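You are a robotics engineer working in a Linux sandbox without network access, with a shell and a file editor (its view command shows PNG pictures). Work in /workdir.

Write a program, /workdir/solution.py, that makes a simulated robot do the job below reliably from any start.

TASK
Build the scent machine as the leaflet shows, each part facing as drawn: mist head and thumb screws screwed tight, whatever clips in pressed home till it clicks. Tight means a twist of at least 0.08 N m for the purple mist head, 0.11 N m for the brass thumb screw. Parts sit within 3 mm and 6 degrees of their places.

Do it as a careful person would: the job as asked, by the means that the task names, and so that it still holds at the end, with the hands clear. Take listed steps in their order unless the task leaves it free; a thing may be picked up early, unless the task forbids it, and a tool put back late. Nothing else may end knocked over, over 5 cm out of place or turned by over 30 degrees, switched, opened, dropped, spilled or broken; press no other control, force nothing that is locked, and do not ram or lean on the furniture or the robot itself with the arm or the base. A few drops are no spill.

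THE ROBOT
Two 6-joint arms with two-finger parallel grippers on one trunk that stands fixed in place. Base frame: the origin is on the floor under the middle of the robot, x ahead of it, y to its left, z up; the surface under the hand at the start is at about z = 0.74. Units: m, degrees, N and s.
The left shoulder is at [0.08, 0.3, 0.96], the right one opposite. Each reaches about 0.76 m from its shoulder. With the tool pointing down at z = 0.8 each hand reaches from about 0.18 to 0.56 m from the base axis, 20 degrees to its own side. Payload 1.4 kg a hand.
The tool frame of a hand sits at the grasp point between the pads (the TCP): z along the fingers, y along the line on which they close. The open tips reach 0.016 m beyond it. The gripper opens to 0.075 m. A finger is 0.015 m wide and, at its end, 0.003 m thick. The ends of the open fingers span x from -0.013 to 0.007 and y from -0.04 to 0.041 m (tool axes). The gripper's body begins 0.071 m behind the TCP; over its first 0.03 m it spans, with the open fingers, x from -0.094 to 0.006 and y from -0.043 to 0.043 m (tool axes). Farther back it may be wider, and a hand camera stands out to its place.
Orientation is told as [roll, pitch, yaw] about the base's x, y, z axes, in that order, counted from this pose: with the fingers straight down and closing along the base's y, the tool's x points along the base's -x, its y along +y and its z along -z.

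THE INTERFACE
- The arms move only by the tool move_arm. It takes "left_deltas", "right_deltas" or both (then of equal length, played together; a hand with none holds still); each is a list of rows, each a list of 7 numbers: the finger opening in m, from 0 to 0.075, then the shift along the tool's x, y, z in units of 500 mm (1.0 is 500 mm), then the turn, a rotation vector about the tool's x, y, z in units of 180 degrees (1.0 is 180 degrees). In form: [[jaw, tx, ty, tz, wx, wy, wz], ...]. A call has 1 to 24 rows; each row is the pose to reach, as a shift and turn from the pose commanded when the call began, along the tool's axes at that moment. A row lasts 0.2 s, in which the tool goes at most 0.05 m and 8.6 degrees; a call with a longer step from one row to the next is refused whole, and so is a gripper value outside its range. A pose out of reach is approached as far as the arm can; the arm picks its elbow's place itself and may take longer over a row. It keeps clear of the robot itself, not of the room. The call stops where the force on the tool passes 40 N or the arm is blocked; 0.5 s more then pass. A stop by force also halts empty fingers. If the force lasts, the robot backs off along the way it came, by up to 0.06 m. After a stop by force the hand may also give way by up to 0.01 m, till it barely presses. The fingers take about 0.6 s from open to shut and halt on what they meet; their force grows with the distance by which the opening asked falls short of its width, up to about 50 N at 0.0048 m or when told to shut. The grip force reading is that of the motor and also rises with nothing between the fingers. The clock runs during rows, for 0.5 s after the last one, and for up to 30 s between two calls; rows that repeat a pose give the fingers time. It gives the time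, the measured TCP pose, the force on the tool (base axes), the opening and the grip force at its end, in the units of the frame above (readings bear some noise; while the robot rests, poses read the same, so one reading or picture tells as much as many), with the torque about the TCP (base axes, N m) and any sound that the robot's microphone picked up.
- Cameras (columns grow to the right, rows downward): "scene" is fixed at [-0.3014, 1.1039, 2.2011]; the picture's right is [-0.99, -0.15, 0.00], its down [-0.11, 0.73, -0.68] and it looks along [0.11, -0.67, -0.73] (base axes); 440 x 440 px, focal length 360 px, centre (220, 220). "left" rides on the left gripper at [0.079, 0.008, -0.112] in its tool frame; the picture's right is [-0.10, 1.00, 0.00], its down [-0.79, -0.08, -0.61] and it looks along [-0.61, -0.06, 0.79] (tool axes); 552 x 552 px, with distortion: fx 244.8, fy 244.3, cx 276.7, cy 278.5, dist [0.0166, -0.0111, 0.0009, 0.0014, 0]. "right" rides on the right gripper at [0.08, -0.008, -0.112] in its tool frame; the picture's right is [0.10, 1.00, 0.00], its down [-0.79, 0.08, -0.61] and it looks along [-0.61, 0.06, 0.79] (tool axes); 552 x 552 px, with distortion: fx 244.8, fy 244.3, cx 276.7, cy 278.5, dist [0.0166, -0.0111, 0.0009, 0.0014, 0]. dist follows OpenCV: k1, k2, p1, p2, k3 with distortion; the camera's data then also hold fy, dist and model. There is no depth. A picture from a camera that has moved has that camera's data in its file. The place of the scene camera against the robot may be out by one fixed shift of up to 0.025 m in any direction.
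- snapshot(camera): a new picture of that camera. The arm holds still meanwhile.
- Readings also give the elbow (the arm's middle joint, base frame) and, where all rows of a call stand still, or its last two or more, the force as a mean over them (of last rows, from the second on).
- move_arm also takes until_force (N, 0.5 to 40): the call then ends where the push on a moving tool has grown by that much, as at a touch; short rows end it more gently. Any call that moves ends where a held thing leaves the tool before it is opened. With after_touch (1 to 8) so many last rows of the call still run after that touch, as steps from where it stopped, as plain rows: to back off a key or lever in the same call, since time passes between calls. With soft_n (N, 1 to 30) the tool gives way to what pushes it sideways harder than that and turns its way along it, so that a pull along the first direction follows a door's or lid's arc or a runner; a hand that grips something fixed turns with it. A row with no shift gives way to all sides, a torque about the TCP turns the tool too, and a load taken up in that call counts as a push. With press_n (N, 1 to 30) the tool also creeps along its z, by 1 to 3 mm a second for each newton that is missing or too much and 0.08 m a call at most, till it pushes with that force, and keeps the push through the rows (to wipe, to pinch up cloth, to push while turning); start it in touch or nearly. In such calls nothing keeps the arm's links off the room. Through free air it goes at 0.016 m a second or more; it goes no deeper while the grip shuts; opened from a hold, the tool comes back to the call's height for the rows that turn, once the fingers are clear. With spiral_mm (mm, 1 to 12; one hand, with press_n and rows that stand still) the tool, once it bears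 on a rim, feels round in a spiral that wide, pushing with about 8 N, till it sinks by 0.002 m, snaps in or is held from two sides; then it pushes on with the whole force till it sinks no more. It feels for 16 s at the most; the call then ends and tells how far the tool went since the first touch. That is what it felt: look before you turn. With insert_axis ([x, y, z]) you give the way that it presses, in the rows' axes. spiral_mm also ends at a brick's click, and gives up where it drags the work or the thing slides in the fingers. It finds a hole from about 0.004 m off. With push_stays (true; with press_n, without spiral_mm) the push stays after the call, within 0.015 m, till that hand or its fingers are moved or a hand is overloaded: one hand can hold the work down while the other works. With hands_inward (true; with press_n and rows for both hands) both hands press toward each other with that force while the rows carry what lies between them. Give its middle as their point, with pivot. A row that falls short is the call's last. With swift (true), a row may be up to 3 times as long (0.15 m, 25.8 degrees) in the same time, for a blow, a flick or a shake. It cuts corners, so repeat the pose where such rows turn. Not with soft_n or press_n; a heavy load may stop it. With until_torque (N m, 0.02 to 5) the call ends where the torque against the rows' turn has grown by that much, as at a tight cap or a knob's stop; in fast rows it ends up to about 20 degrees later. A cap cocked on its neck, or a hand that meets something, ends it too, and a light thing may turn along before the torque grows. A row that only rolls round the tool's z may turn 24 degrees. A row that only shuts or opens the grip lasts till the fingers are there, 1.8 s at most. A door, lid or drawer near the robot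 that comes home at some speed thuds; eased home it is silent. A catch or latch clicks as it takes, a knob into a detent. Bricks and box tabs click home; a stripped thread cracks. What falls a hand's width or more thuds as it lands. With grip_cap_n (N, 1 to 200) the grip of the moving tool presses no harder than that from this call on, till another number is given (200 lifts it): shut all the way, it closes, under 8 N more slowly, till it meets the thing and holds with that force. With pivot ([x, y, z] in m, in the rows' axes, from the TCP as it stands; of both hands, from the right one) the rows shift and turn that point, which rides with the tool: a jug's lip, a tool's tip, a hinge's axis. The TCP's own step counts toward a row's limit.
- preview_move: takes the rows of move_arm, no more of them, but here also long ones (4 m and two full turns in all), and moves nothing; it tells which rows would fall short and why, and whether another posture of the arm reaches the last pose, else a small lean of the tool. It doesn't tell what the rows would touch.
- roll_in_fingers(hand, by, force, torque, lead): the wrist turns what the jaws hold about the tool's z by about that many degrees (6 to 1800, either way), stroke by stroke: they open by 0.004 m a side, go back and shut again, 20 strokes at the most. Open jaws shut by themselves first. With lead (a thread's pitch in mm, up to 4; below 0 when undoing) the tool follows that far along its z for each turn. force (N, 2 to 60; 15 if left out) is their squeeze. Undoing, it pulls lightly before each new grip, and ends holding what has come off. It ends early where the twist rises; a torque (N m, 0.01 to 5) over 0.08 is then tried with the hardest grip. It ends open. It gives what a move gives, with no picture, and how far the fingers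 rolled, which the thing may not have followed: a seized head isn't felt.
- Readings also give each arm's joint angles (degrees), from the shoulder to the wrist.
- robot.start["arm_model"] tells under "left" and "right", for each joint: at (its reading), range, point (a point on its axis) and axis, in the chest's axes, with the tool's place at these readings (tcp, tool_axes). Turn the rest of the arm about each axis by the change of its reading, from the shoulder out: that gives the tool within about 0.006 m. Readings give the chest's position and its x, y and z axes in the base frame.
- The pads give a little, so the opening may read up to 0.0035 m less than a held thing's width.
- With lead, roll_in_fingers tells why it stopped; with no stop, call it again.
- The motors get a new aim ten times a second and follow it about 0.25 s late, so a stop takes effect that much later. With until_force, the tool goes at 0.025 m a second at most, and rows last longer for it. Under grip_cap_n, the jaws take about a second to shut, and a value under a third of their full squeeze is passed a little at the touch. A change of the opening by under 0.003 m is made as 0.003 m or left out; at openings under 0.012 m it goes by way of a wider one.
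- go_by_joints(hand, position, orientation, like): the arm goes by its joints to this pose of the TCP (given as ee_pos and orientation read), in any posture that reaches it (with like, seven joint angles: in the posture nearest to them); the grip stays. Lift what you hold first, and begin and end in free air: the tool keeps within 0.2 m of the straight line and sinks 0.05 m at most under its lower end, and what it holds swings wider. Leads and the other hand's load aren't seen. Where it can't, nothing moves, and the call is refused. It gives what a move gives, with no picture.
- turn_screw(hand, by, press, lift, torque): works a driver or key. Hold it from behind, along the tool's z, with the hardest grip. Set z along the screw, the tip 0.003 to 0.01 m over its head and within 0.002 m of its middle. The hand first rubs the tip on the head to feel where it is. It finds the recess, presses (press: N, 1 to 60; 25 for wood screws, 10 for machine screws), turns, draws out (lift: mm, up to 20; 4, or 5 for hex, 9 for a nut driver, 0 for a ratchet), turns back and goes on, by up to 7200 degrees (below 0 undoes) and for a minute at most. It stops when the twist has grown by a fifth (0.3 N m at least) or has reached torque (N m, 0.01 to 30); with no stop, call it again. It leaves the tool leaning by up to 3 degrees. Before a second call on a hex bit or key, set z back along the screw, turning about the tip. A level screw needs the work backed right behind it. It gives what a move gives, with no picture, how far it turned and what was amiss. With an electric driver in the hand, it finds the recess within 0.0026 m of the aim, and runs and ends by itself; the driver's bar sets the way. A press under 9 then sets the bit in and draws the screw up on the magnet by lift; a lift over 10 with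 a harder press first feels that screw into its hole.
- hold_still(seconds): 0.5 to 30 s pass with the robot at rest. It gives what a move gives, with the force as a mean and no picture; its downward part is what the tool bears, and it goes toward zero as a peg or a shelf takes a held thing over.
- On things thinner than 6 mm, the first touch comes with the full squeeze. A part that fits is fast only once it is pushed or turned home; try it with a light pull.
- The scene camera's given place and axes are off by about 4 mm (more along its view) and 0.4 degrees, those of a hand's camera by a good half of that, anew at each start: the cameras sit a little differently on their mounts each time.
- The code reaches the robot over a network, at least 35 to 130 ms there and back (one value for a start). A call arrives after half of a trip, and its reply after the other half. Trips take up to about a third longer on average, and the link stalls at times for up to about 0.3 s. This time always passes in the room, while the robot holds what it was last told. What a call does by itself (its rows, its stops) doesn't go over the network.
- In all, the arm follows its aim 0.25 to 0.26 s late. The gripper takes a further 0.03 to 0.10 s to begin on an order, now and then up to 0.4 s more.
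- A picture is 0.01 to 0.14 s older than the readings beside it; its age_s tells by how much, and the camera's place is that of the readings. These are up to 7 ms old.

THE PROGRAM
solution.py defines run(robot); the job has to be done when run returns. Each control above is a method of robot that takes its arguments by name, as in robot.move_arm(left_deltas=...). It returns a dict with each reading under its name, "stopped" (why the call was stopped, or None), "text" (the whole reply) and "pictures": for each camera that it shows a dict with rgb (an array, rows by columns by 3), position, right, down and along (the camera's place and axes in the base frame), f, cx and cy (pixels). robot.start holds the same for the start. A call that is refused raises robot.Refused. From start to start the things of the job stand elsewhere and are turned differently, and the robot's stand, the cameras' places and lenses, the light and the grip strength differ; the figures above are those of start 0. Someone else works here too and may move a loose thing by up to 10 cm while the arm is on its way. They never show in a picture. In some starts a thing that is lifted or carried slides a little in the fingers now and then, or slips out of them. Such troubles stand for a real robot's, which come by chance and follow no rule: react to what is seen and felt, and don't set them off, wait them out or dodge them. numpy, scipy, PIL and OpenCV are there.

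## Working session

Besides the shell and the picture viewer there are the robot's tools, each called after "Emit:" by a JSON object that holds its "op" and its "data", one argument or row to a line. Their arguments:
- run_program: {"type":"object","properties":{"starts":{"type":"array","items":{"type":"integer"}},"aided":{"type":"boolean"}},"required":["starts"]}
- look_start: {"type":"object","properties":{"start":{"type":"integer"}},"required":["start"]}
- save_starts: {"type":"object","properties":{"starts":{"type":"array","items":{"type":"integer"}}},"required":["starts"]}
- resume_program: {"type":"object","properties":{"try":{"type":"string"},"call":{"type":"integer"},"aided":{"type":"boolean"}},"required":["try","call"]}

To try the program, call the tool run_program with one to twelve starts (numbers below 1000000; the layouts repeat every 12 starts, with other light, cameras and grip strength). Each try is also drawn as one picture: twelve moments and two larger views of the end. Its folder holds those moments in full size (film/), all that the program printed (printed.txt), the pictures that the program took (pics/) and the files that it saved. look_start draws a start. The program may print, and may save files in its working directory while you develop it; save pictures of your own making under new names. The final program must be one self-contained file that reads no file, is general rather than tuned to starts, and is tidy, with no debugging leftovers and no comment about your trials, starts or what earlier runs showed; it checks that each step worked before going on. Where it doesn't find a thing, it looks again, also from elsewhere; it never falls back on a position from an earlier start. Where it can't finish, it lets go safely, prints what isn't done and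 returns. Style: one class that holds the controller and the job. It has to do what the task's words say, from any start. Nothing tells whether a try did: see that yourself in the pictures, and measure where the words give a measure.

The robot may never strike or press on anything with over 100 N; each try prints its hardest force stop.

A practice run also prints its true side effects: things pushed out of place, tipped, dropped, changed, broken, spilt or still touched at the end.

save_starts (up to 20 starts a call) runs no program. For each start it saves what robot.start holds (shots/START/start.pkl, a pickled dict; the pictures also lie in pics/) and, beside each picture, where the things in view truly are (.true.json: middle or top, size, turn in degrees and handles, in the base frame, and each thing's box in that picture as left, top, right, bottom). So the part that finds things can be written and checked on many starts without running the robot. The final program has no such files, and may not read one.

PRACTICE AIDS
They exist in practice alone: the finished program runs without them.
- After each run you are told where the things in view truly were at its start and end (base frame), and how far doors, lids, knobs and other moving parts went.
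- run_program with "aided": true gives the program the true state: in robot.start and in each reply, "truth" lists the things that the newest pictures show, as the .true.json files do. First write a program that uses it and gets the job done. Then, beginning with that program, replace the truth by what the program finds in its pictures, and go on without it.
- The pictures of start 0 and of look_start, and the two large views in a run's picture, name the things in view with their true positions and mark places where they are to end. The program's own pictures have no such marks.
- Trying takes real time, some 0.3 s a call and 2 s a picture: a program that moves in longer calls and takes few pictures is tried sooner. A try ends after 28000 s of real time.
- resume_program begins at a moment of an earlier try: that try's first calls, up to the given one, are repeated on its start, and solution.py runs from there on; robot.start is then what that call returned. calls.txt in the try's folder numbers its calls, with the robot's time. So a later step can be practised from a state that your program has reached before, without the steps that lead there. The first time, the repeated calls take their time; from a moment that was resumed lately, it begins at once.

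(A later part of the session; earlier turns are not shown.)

View /workdir/pics/m.png

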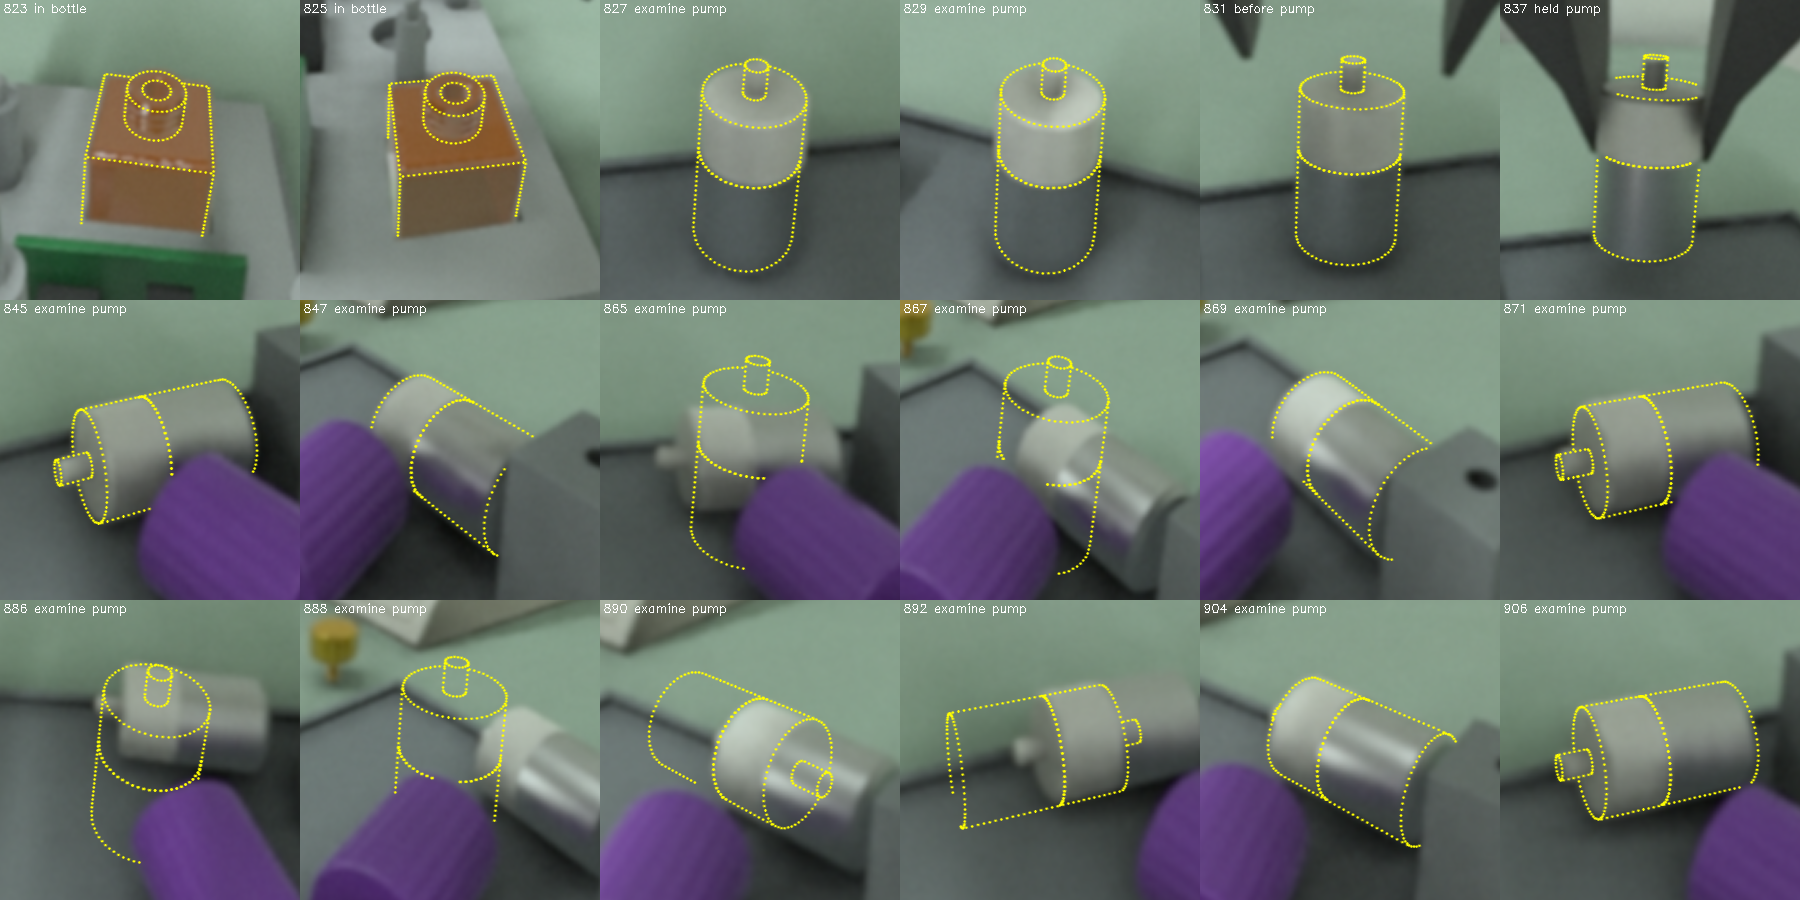

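```bash
cd /workdir; wc -l src/*.py; cat src/r_job.py
```

```text
   292 src/a_geom.py
    97 src/b_shapes.py
   118 src/c_vision.py
   306 src/d_search.py
   122 src/e_plan.py
   120 src/f_grasp.py
    74 src/m_class.py
   304 src/n_see.py
   171 src/o_move.py
   159 src/p_survey.py
   433 src/q_handle.py
   491 src/r_job.py
  2687 total

    # ------------------------------------------------------------ fitting a part

    def plan_return(self, hand, part, first, prices, last):
        """The cheapest way to turn a part by passing it to the other hand and back: its cost, first grasp and passes."""
        grasps = grasps_of(part.kind)
        fingers = grasps.poses[:, :3, 2]
        untried = prices + 2 * (fingers @ fingers[[first.argmin(), last.argmin()]].T).max(1)
        for _ in range(16):
            away = np.add(*apart(grasps.poses, grasps.poses[untried.argmin()]))
            between = np.where(away < 12, prices, np.inf)
            back = self.plan_handover(OTHER[hand], part, grasps, between, last)
            between = np.where(np.arange(len(prices)) == (back and back.first), 0, np.inf)
            out = back and self.plan_handover(hand, part, grasps, first, between)
            if out:
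                return out.cost + back.cost + 2 * HANDOVER_PRICE, hand, out.first, [prices + away / 3, last], None
            untried[away < 25] = np.inf
        return np.inf, hand, 0, None, None

    def plan_relay(self, hand, part, first, last):
        """Ways to stand a part where the other hand can take it: for each, its cost, first grasp and spot."""
        for *spot, _ in self.free_spots(part, [370, 0], 25)[:10]:
            T = at(*spot) @ at(z=-part.shape.corners[:, 2].min()) @ ROUND
            down, up = (prices + self.offers(h, part, T, [(8, 0), (4, 0.8)], upright=3).cost
                        for h, prices in ((hand, first), (OTHER[hand], last)))
            yield down.min() + up.min() + RELAY_PRICE, hand, down.argmin(), None, T

    def plan_install(self, part, step, shake):
        """The cheapest way to get a part into its place: the hand that takes it, its grasp, and the passes.

        Each pass to the other hand is given by the prices of that hand's grasps. The passes are
        None where the part is only taken up, to be laid down, on that spot if one is given, and taken anew.
        """
        def cheapest():
            return min(plans, key=lambda plan: plan[0])

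        grasps, turns, lifts = grasps_of(part.kind), part.turns, np.unique([0, step.drop])
        prices = grasps.prices + shake * self.rng.random(len(grasps.prices))
        goals = (at(z=lifts)[:, None] @ self.chassis.T @ step.place @ turns).reshape(-1, 4, 4)
        early = np.repeat(lifts > 0, len(turns)) * (1.8 if step.pushes else 0.3)
        there = {hand: self.offers(hand, part, goals, [(4, 0), (2, 0.5)], early, 1 + 10 * step.twist, rise=step.rim + 38)
                 for hand in SIDE}
        last = {hand: prices + there[hand].cost for hand in SIDE}
        for bold in (False, True):
            here, plans = self.ways_to_take(part, bold), []
            first = {hand: prices + here[hand].cost + np.maximum(here[hand].cost - 6, 0) for hand in SIDE}
            for hand in SIDE:
                direct = first[hand] + there[hand].cost
                plans.append((direct.min(), hand, direct.argmin(), [], None))
                plans.append((first[hand].min() + 20, hand, first[hand].argmin(), None, None))
            for hand in SIDE if part.kind in STUBBY and part.T[2, 2] > 0.9 else ():
                if first[hand].min() + last[OTHER[hand]].min() + RELAY_PRICE < cheapest()[0]:
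                    plans += self.plan_relay(hand, part, first[hand], last[OTHER[hand]])
            for hand in SIDE if part.kind not in HEAVY else ():
                if first[hand].min() + last[OTHER[hand]].min() + HANDOVER_PRICE < cheapest()[0]:
                    passing = self.plan_handover(hand, part, grasps, first[hand], last[OTHER[hand]])
                    if passing:
                        plans.append((passing.cost + HANDOVER_PRICE, hand, passing.first, [last[OTHER[hand]]], None))
                if first[hand].min() + last[hand].min() + 3 * HANDOVER_PRICE < cheapest()[0]:
                    plans.append(self.plan_return(hand, part, first[hand], prices, last[hand]))
            cost, hand, g, passes, spot = cheapest()
            if cost < 8:
                break
        self.note("plan", part.kind, cost, "bold" * bold, hand, passes and len(passes) if spot is None else spot[0, :2, 3], grasps.widths[g], grasps.poses[g][:3, 3], "tilts", slope(-here[hand].tool[g][:3, 2]), slope(-there[hand].tool[g][:3, 2]), "z", there[hand].pose[g][2, 3], [round(p[0], 1) for p in plans])  #DBG
        return SimpleNamespace(cost=cost, hand=hand, g=g, passes=passes, spot=spot, here=here[hand], there=there,
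                               stand=self.chassis.T)

    def install(self, part, step, shake):
        """Picks a part up, passes it from hand to hand if need be, and lowers it into its place."""
        plan = self.plan_install(part, step, shake)
        hand, g, drift = plan.hand, plan.g, np.eye(4)
        if not np.isfinite(plan.cost):
            self.drag(part)
            raise Trouble("there was no way to take the " + part.kind)
        if part is self.cover and plan.passes is not None:  # once it is held, the cover hides the chassis
            self.travel(hand, at(z=45) @ plan.there[hand].tool[g], JAW_OPEN)
            self.register(hand, 5)
            self.register(hand)
            drift = self.drift[hand]
        self.pick(hand, part, plan.here, g)
        if plan.passes is None:
            self.put_down(hand, plan.spot)
            raise Trouble("the %s has to be taken in another way" % part.kind)
        for prices in plan.passes:
            g, hand = self.hand_over(hand, part, prices), OTHER[hand]
        place = inv(plan.stand) @ plan.there[hand].pose[g]
        place[2, 3], part.turned = step.place[2, 3], 0.0
        self.seat(hand, part, step, place, plan.there[hand].jaw[g], drift)

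    def seat(self, hand, part, step, place, jaw, drift):
        """Brings the held part over its place on the chassis, feels it in, pushes it home if it clips and lets go."""
        def over(lift):
            return at(z=lift) @ self.chassis.T @ place @ inv(part.grip)

        def look(doubt):
            self.check_held(hand, self.view_from(hand) if part is self.cover else self.register(hand, doubt))

        def fits_at(lift):
            T = at(z=lift) @ self.chassis.T @ place @ part.turns @ inv(part.grip)
            return np.isfinite(self.strain(hand, T, step.rim, 0) + crowding(self.room(), T, part.width, 2))

        def come_over():
            self.travel(hand, over(step.rim + 32))
            self.drift[hand] = drift
            look(5)

        come_over()
        aside, pushes = np.zeros(2), 0
        for attempt in range(max(5, step.pushes)):
            fitting = fits_at(step.drop + 3)
            if not fitting.any():
                raise Trouble("the %s cannot be put in as it is held" % part.kind)
            if not fitting[0]:
                place = place @ min(part.turns[fitting], key=lambda turn: apart(turn, np.eye(4))[1])
                come_over()
            self.steer(hand, over(step.rim + 10))
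            for _ in range(2):
                look(1)
                self.settle(hand, at(*aside) @ over(step.rim + 5), 0.6, 5)
            self.true(part.kind)  #DBG
            if step.kind == "screw":
                self.touch_beside(hand, part, step)
                self.settle(hand, at(*aside) @ over(step.rim + 4), 0.6, 5)
                self.true(part.kind)  #DBG
            grip = part.grip
            went_in = self.edge_in(hand, part, step, place) if step.tip else self.feel_in(hand, part, step)
            if went_in and pushes < step.pushes and fits_at(1)[0]:
                went_in, pushes = self.push_home(hand, part.grip[:3, 3]), pushes + 1
            if went_in and (self.clicks or self.in_line(hand, part, step, place, attempt < 3)):
                self.let_go(hand, jaw)
                return
            self.relax(hand)
            self.lift_out(hand, step.rim + 20 - self.lift_of(hand, step))
            look(4)
            # Where the rim has tipped the part in the fingers, the next try goes toward its lower side.
            tipped = step_between(self.tool(hand) @ grip, part.T)[3:5]
            aside = tipped[::-1] * [1, -1] if norm(tipped) > 4 else self.rng.normal(size=2) * (attempt > 0)
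            aside = min(1.2 + 0.3 * attempt, 2.1) * unit(aside)
        part.misfits = part.kind == "wheel" and not pushes
        raise Trouble("the %s does not go in" % part.kind)

    def in_line(self, hand, part, step, place, by_sight):
        """Whether the held part has gone down in its place, and not beside it or askew."""
        goal = self.chassis.T @ place
        off = step_between(goal, self.tool(hand) @ part.grip)
        if by_sight and part is not self.cover:
            view = self.view_from(hand)
            fit = self.see_held(hand, view, False)
            self.picture(view, part, fit.T, "line")  #DBG
            off = step_between(goal, fit.T) if fit.slid else off
        self.note("in line", part.kind, off)  #DBG
        return norm(off[:2]) < 6.5 and off[2] < max(step.rest, step.drop) + 7 and norm(off[3:5]) < 12

    def lift_of(self, hand, step):
        """How far the held part is above its place."""
        self.note("lift", step_between(self.chassis.T @ step.place, self.tool(hand) @ self.held[hand].grip)[:3])  #DBG
        return (self.tool(hand) @ self.held[hand].grip)[2, 3] - step.place[2, 3]

    def gauge(self, hand, part, step):
        """Corrects the grip on a part that bears on its rim, along the line of sight: the camera judges distance worst."""
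        sight = unit(self.mount[hand][:3, 3] - part.grip[:3, 3])
        error = np.clip(step.rim - self.lift_of(hand, step), -5, 5) * (self.tool(hand)[2, :3] @ sight)
        part.grip, part.gripped = (at(*error * sight) @ grip for grip in (part.grip, part.gripped))

    def touch_beside(self, hand, part, step):
        """Touches the cover beside a hole with the held part, to learn at what height the hole begins."""
        start = at(*9 * unit((self.chassis.T - part.T)[:2, 3])) @ self.tool(hand)
        self.steer(hand, start)
        self.touch_down(hand)
        self.gauge(hand, part, step)
        self.drift[hand] = at(z=step.rim - self.lift_of(hand, step)) @ self.drift[hand]
        self.relax(hand)
        self.slide(hand, at(z=6) @ self.tool(hand), 3.0)

    def feel_in(self, hand, part, step):
        """Lowers the held part onto its peg or into its hole, feeling round if need be; tells whether it went in."""
        low = max(step.rest, step.drop)
        for _ in range(3):
            self.touch_down(hand)
            self.bear_down(hand, self.tool(hand), 7, part.grip[:3, 3])
            if self.clicks or self.lift_of(hand, step) < step.rest + 0.2 * min(step.rim - step.rest, 13):
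                return True
            down = -self.tool(hand)[2, :3]
            self.send(hand, np.array([self.aim[hand]] * 6), press_n=7, spiral_mm=6, insert_axis=down.tolist())
            sank, lift = self.reading["stopped"], self.lift_of(hand, step)
            self.relax(hand)
            if not sank or lift < low + 5:
                return lift < low + (5 if sank else 0.3 * min(step.rim - low, 13))
        return False

    def edge_in(self, hand, part, step, place):
        """Lowers the held part into its pocket, one end first where it meets the rim; tells whether it went in."""
        low = max(step.rest, step.drop) + 2 * (part is self.cover)
        self.touch_down(hand)
        lift = self.lift_of(hand, step)
        if self.clicks or lift < low + 0.25 * min(step.rim - low, 13):
            return True
        if part is not self.cover:
            self.gauge(hand, part, step)
        low += min(0.4 * (step.rim - low), 4.5)
        for _ in range(3):
            before = self.lift_of(hand, step)
            self.dip_and_slide(hand, part, place, step.tip)
            self.touch_down(hand)
            lift = self.lift_of(hand, step)
            if self.clicks or lift < low or lift > before - 5:
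                break
        return self.clicks or lift < low

    def dip_and_slide(self, hand, part, place, tip):
        """Tips the held part, sweeps its low end sideways till that dips in, slides it up to the end and levels it."""
        def end_at(side):
            corners = apply(place, part.shape.corners)
            return at(side * (side * corners[:, 0]).max(), place[1, 3], corners[:, 2].min())

        def poses(side, along, across, swivel, tip, lift=0.0):
            end, middle = end_at(side), at(*place[:3, 3])
            lift += (self.tool(hand) @ part.grip @ inv(place) @ end - end)[2, 3]
            return (self.chassis.T @ at(inward * side * along, across, lift) @ end @ about("y", side * tip) @ inv(end)
                    @ middle @ about("z", swivel) @ inv(middle) @ place @ inv(part.grip))

        def price(side):
            T = poses(side, np.array([-short, 2]), 0, 0, tip)
            hemmed_in = np.minimum(crowding(self.room(), T, part.width), 4)
            return (self.strain(hand, T, 10, 0) + hemmed_in).max() + 1.5 * self.rng.random()

        def wave(count, rows):
            return np.sin(2 * np.pi * count * np.arange(1, rows + 1) / rows)

        inward, short, far = (-1, 6, 9) if part is self.cover else (1, 4.5, 14)  # the tool trails by much of that
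        side = min((-1, 1), key=price)
        point = (part.grip @ inv(place) @ end_at(side))[:3, 3]
        start = poses(side, -short, 0, 0, tip, 5)
        self.slide(hand, at(z=5) @ self.tool(hand), 4.0)
        self.steer(hand, start, 3.0)
        self.settle(hand, start, 1.0, 2)
        self.touch_down(hand)
        self.note("dip", side, step_between(self.chassis.T @ place, self.tool(hand) @ part.grip))  #DBG
        for along, across, swivel, tips, force in (
                (-short, wave(1.5, 71) * np.linspace(short + 6, short, 71), 0, tip, 4),
                (np.linspace(-short, far, 23), 3 * wave(3, 23), 1.5 * wave(2, 23), tip, 3),
                (np.linspace(far, far - 5, 23), 3 * wave(3, 23), 1.5 * wave(2, 23), np.linspace(tip, 0, 23), 3)):
            self.lean(hand, poses(side, along, across, swivel, tips), force, point)
            self.note("slid", step_between(self.chassis.T @ place, self.tool(hand) @ part.grip))  #DBG
        self.relax(hand)

    def push_home(self, hand, point):
        """Pushes down ever harder till there is a click, unless the tool slides off; tells whether it clicked."""
        start = self.tool(hand)
        for force in (13, 19, 25, 31):
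            if self.clicks or apart(start, self.tool(hand))[0] > 14:
                break
            try:
                self.bear_down(hand, start, force, point)
            except Trouble:  # the robot ends a push that it takes for a collision
                self.relax(hand)
                break
        return self.clicks > 0

    def is_in(self, part, step):
        """Looks from two sides whether a part sits in its place, and notes it if so."""
        part.place = None
        if part.T is None or norm((part.T - self.chassis.T @ step.place)[:2, 3]) > 15:
            return False
        places = step.place @ SYMMETRY[part.kind]
        place = places[apart(self.chassis.T @ places, part.T)[1].argmin()]
        hand, views = min(SIDE, key=self.parked.get), []
        for _ in range(2):
            T = self.viewpoint(hand, (self.chassis.T @ place)[:3, 3] + [0, 0, 6 + 45 * (part is self.cover)], views, 140, part)
            if T is not None:
                self.travel(hand, T, JAW_OPEN)
            before = self.chassis.T
            view = self.view_from(hand) if part is self.cover else self.register(hand, 3)
            for earlier in views:
                earlier.T = self.chassis.T @ inv(before) @ earlier.T
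            views.append(view)
        goal = self.chassis.T @ place
        fits = [self.judge(part, views, at(z=lift) @ goal, spread([1.5, 1.5, 2.5], 3))
                for lift in np.arange(0, min(step.rim, 16) + 1, 3.5)]
        if part is not self.cover:
            for tip in (12, 0), (-12, 0), (0, 12), (0, -12):
                fits.append(self.judge(part, views, nudged(goal, [0, 0, 5, *tip, 0]), spread(3, 5)))
                fits[-1].merit -= 0.04
            fits.append(self.refit(part, views, at(z=4) @ goal, spread(3, 8)))
            fits[-1].merit -= 0.04
        fit = max(fits, key=lambda fit: fit.merit)
        off, part.T = step_between(goal, fit.T), fit.T
        if len(part.turns) > 8:
            axis = goal[:3, 0 if part.kind == "cell" else 2]
            off[3:] -= axis * (axis @ off[3:])
        self.note("is_in", part.kind, fit.merit, fit.support, off)  #DBG
        self.true(part.kind)  #DBG
        for view in views: self.picture(view, part, fit.T, "in")  #DBG
        shift, turn, lift = (6, 2, 8) if part is self.cover else (3, 7, step.rest + 2.5)
        if fit.merit > 0.5 and norm(off[:2]) < shift and norm(off[3:]) < turn and off[2] < lift:
            part.T, part.place, part.lift = goal, place, off[2]
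        return part.place is not None

    def point_at(self, part, T):
        """Brings a hand's shut fingertips over the origin of T, on top of a part; gives it and its pose from T."""
        yaw, pitch, spin = (a.ravel() for a in np.meshgrid(np.arange(0, 360, 15), (0, 15, 30, -15, 42, 54), (0, 90, -90)))
        tips = at(np.where(spin, 1, np.where(pitch > 0, 3, -1)), 0, -16)
        poses = about("z", yaw) @ about("y", -pitch) @ DOWN @ about("z", spin) @ tips
        T, across = T @ poses, 2 * np.abs(poses[:, 0, 0]) * (part.kind in ("cell", "card"))
        price = (crowding(self.room(part), at(z=2) @ T, 0) + across + np.abs(pitch) / 20 + np.abs(spin) / 30
                 + 0.3 * self.rng.random(len(T)))
        cost = {hand: price + self.strain(hand, T) + self.parked[hand]
                + np.abs(self.reach(hand, T)[0] - self.joints(hand)).max(1) / 200 for hand in SIDE}
        hand = min(SIDE, key=lambda hand: cost[hand].min())
        if not np.isfinite(cost[hand].min()):
            raise Trouble("the fingertips cannot get at the " + part.kind)
        self.set_jaw(hand, 0, grip_cap_n=15)
        self.travel(hand, at(z=25) @ T[cost[hand].argmin()])
        return hand, poses[cost[hand].argmin()]

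    def drag(self, part):
        """Draws a part that cannot be taken where it lies toward the open, with the fingertips on top of it."""
        points = apply(part.T, hull_points(part.kind))
        ways = np.linspace(0, 35, 16)[:, None, None] * ROUND[:, :3, 0]
        room = distance_transform_edt(self.table & (self.room(part)[1] < points[:, 2].min() + 4))
        ends = points + ways[:, :, None]
        gain = np.minimum(height(room, ends), 30) - norm(ends[..., :2] - [420, 0], axis=-1) / 4
        top = at(*part.T[:2, 3], height(widened(relief_of([part]), 3), part.T[:3, 3]))
        hand, pose = self.point_at(part, top)
        self.look(hand, part)
        self.settle(hand, at(z=5) @ top @ pose, 1.0, 4)
        self.touch_down(hand)
        way = at(*ways[:, gain.mean((0, 2)).argmax()].T)
        self.lean(hand, way @ self.tool(hand), 3, np.array([0, 0, 16.0]))
        part.T = way[-3] @ part.T
        self.relax(hand)
        self.slide(hand, at(z=30) @ self.tool(hand))

    def press(self, part):
        """Presses a part home with the shut fingertips, till it clicks."""
        top = at(*part.place[:2, 3], apply(part.place, part.shape.corners)[:, 2].max() + max(part.lift, 0))
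        hand, pose = self.point_at(part, self.chassis.T @ top)
        pose = top @ pose
        self.register(hand, 4)
        self.steer(hand, at(z=9) @ self.chassis.T @ pose)
        self.register(hand)
        self.settle(hand, at(z=5) @ self.chassis.T @ pose, 0.8, 5)
        self.touch_down(hand)
        self.note("touched", step_between(self.chassis.T @ pose, self.tool(hand)))  #DBG
        if (self.tool(hand) - self.chassis.T @ pose)[2, 3] > -12:
            self.push_home(hand, np.array([0, 0, 16.0]))
        self.relax(hand)
        self.slide(hand, at(z=25) @ self.tool(hand))
        if not self.clicks:
            raise Trouble("the %s did not click" % part.kind)

    def twist(self, hand, part, angles, torque):
        """Turns a gripped part clockwise through these angles; tells whether that much torque stopped it."""
        self.relax(hand)
        start = self.tool(hand)
        axis = at(*apply(start, np.array([[PAD, 0, 12]]))[0])
        poses = at(z=-np.minimum(angles / 7.5, 4)) @ axis @ about("z", -angles) @ inv(axis) @ start
        self.send(hand, self.command(hand, poses), until_torque=torque)
        stopped = "torque" in (self.reading["stopped"] or "")
        part.turned += apart(start, self.tool(hand))[1]
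        self.note("turned", apart(start, self.tool(hand))[1], self.tool(hand)[2, 3] - part.T[2, 3], self.reading[hand + "_torque"])  #DBG
        self.relax(hand)
        return stopped

    def tighten(self, part, step):
        """Screws a part in, half a turn at a time, till it holds more than its twist in two grips running.

        Far from the shoulder, the hand leans. A part that is all the way down, and still lets the
        hand go round, slips in the fingers, which takes more than its twist too.
        """
        def arc(hand, lean):
            T = at(*part.T[:3, 3] + [0, 0, z - 12]) @ about("z", -np.arange(0, 720, 7.5)) @ DOWN
            T = T @ about("y", -lean) @ at(-PAD, 0, -12)
            q, spare = self.reach(hand, T)
            runs = np.array([np.cumprod(spare[k:k + 24] > 5).sum() for k in range(48)])
            k = np.argmax(runs - np.abs(SIDE[hand] * q[:48, 5] - 88) / 1000)
            return T[k:k + runs[k]], runs[k] - lean / 3 + np.min(spare[k:k + max(runs[k], 1)], initial=16) / 4

        z, width, force = KNURLS[part.kind]
        hand, lean = max(product(SIDE, (0, 6, 12)), key=lambda way: arc(*way)[1])
        T, stopped, firm = arc(hand, lean)[0], False, 0
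        self.note("arc", hand, lean, len(T), [round(arc(hand, a)[1], 1) for a in (0, 6, 12)])  #DBG
        if len(T) < 7:
            raise Trouble("the %s is too far off to be turned" % part.kind)
        self.travel(hand, at(z=25) @ T[0], width + 14)
        self.register(hand, 5)
        for _ in range(int(step.thread / 7.5 / (len(T) - 1)) + 10):
            self.register(hand)
            T, to_go = arc(hand, lean)[0], step.thread - part.turned
            if len(T) < 6:
                break
            self.steer(hand, T[0], 3)
            self.settle(hand, T[0], 1.0)
            self.shut(hand, part, width, force)
            # The joints' friction may stop a brisk stroke, so only slow ones count as a test.
            slow = stopped or -70 < to_go < 35
            angles = np.arange(1, 25) * 1.5 if slow else np.arange(1, len(T)) * 7.5
            angles = angles[slow | (to_go < 0) | (angles < to_go - 15)]
            stopped = self.twist(hand, part, angles, (1.8 if slow else 1.15) * step.twist)
            firm = firm + 1 if slow and stopped else 0
            self.set_jaw(hand, width + 14)
            if firm == 2 or part.turned > step.thread + 400:
                break
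            self.play(hand, self.command(hand, at(z=3) @ T[apart(T, self.tool(hand))[1].argmin()::-1]))
        self.slide(hand, at(z=30) @ self.tool(hand))
        beyond = part.turned - step.thread
        if not (self.is_in(part, step) and part.lift < (2 if beyond > -60 else 0.3) and (firm == 2 or beyond > 400)):
            raise Trouble("the %s is not tight" % part.kind)

    # ------------------------------------------------------------ the job

    def next_part(self, kind):
        """A loose part of this kind, freshly located; of several, the least tried, and then the highest."""
        if kind == "cover":
            self.locate_large(self.cover)
            return self.cover
        loose = [part for part in self.parts if part.kind == kind and part.place is None]
        part = min(loose, key=lambda part: (np.inf, 0) if part.T is None else (
            len(part.tries) * (beside_chassis(self.chassis.T, part) > 0), -part.T[2, 3]))
        self.locate(part)
        if kind in ("strap", "wheel") and part.misfits:  # these go on one way up only
            part.T, part.misfits = part.T @ OVER[1], 0
        part.tries.append(part.T)
        return part

    def complete(self, step):
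        """Carries out one step of the leaflet, starting over from what is seen whenever something goes wrong."""
        part, presses = None, 0
        for attempt in range(24):
            try:
                if attempt:
                    self.recover()
                if part and self.is_in(part, step) and presses > 1 and (part.lift > 2 or step.kind == "strap"):
                    part.place, part.misfits = None, part.lift <= 2
                if part is None or part.place is None:
                    part, presses = self.next_part(step.kind), 0
                    self.install(part, step, 0.4 * min(attempt, 6))
                    if not self.is_in(part, step):
                        raise Trouble("the %s does not sit in its place" % step.kind)
                if step.clips and not self.clicks:
                    presses += 1
                    self.press(part)
                if step.twist:
                    self.tighten(part, step)
                return
            except MISHAPS as trouble:
                self.note("TROUBLE", trouble, "" if isinstance(trouble, Trouble) else "EXC " + __import__("traceback").format_exc()[-700:])  #DBG
                print("Starting over, since %s." % trouble)
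        raise Trouble("the %s could not be fitted" % step.kind)

    def prepare(self):
        """Takes stock and, if it can, brings the chassis within easy reach."""
        self.take_stock()
        for attempt in range(3):
            try:
                if attempt:
                    self.recover()
                return self.bring_chassis()
            except MISHAPS as trouble:
                self.note("TROUBLE", trouble)  #DBG
                print("Starting over, since %s." % trouble)
        self.recover()

    def stand_clear(self):
        """Takes both hands away from the work, empty."""
        for attempt in range(3):
            try:
                if attempt or any(self.held.values()):
                    self.machine_known = True
                    self.recover()
                for hand in sorted(SIDE, key=self.parked.get):
                    self.park(hand)
                return
            except MISHAPS as trouble:
                print("Standing clear again, since %s." % trouble)

    def build(self):
        todo = list(STEPS)
        try:
            self.prepare()
            while todo:
                self.complete(todo[0])
                todo.pop(0)
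            print("The scent machine is built.")
        except MISHAPS as trouble:
            print("Giving up, since %s. Not done: %s." % (trouble, ", ".join(step.kind for step in todo)))
        self.stand_clear()


def run(robot):
    ScentMachineBuilder(robot).build()
```

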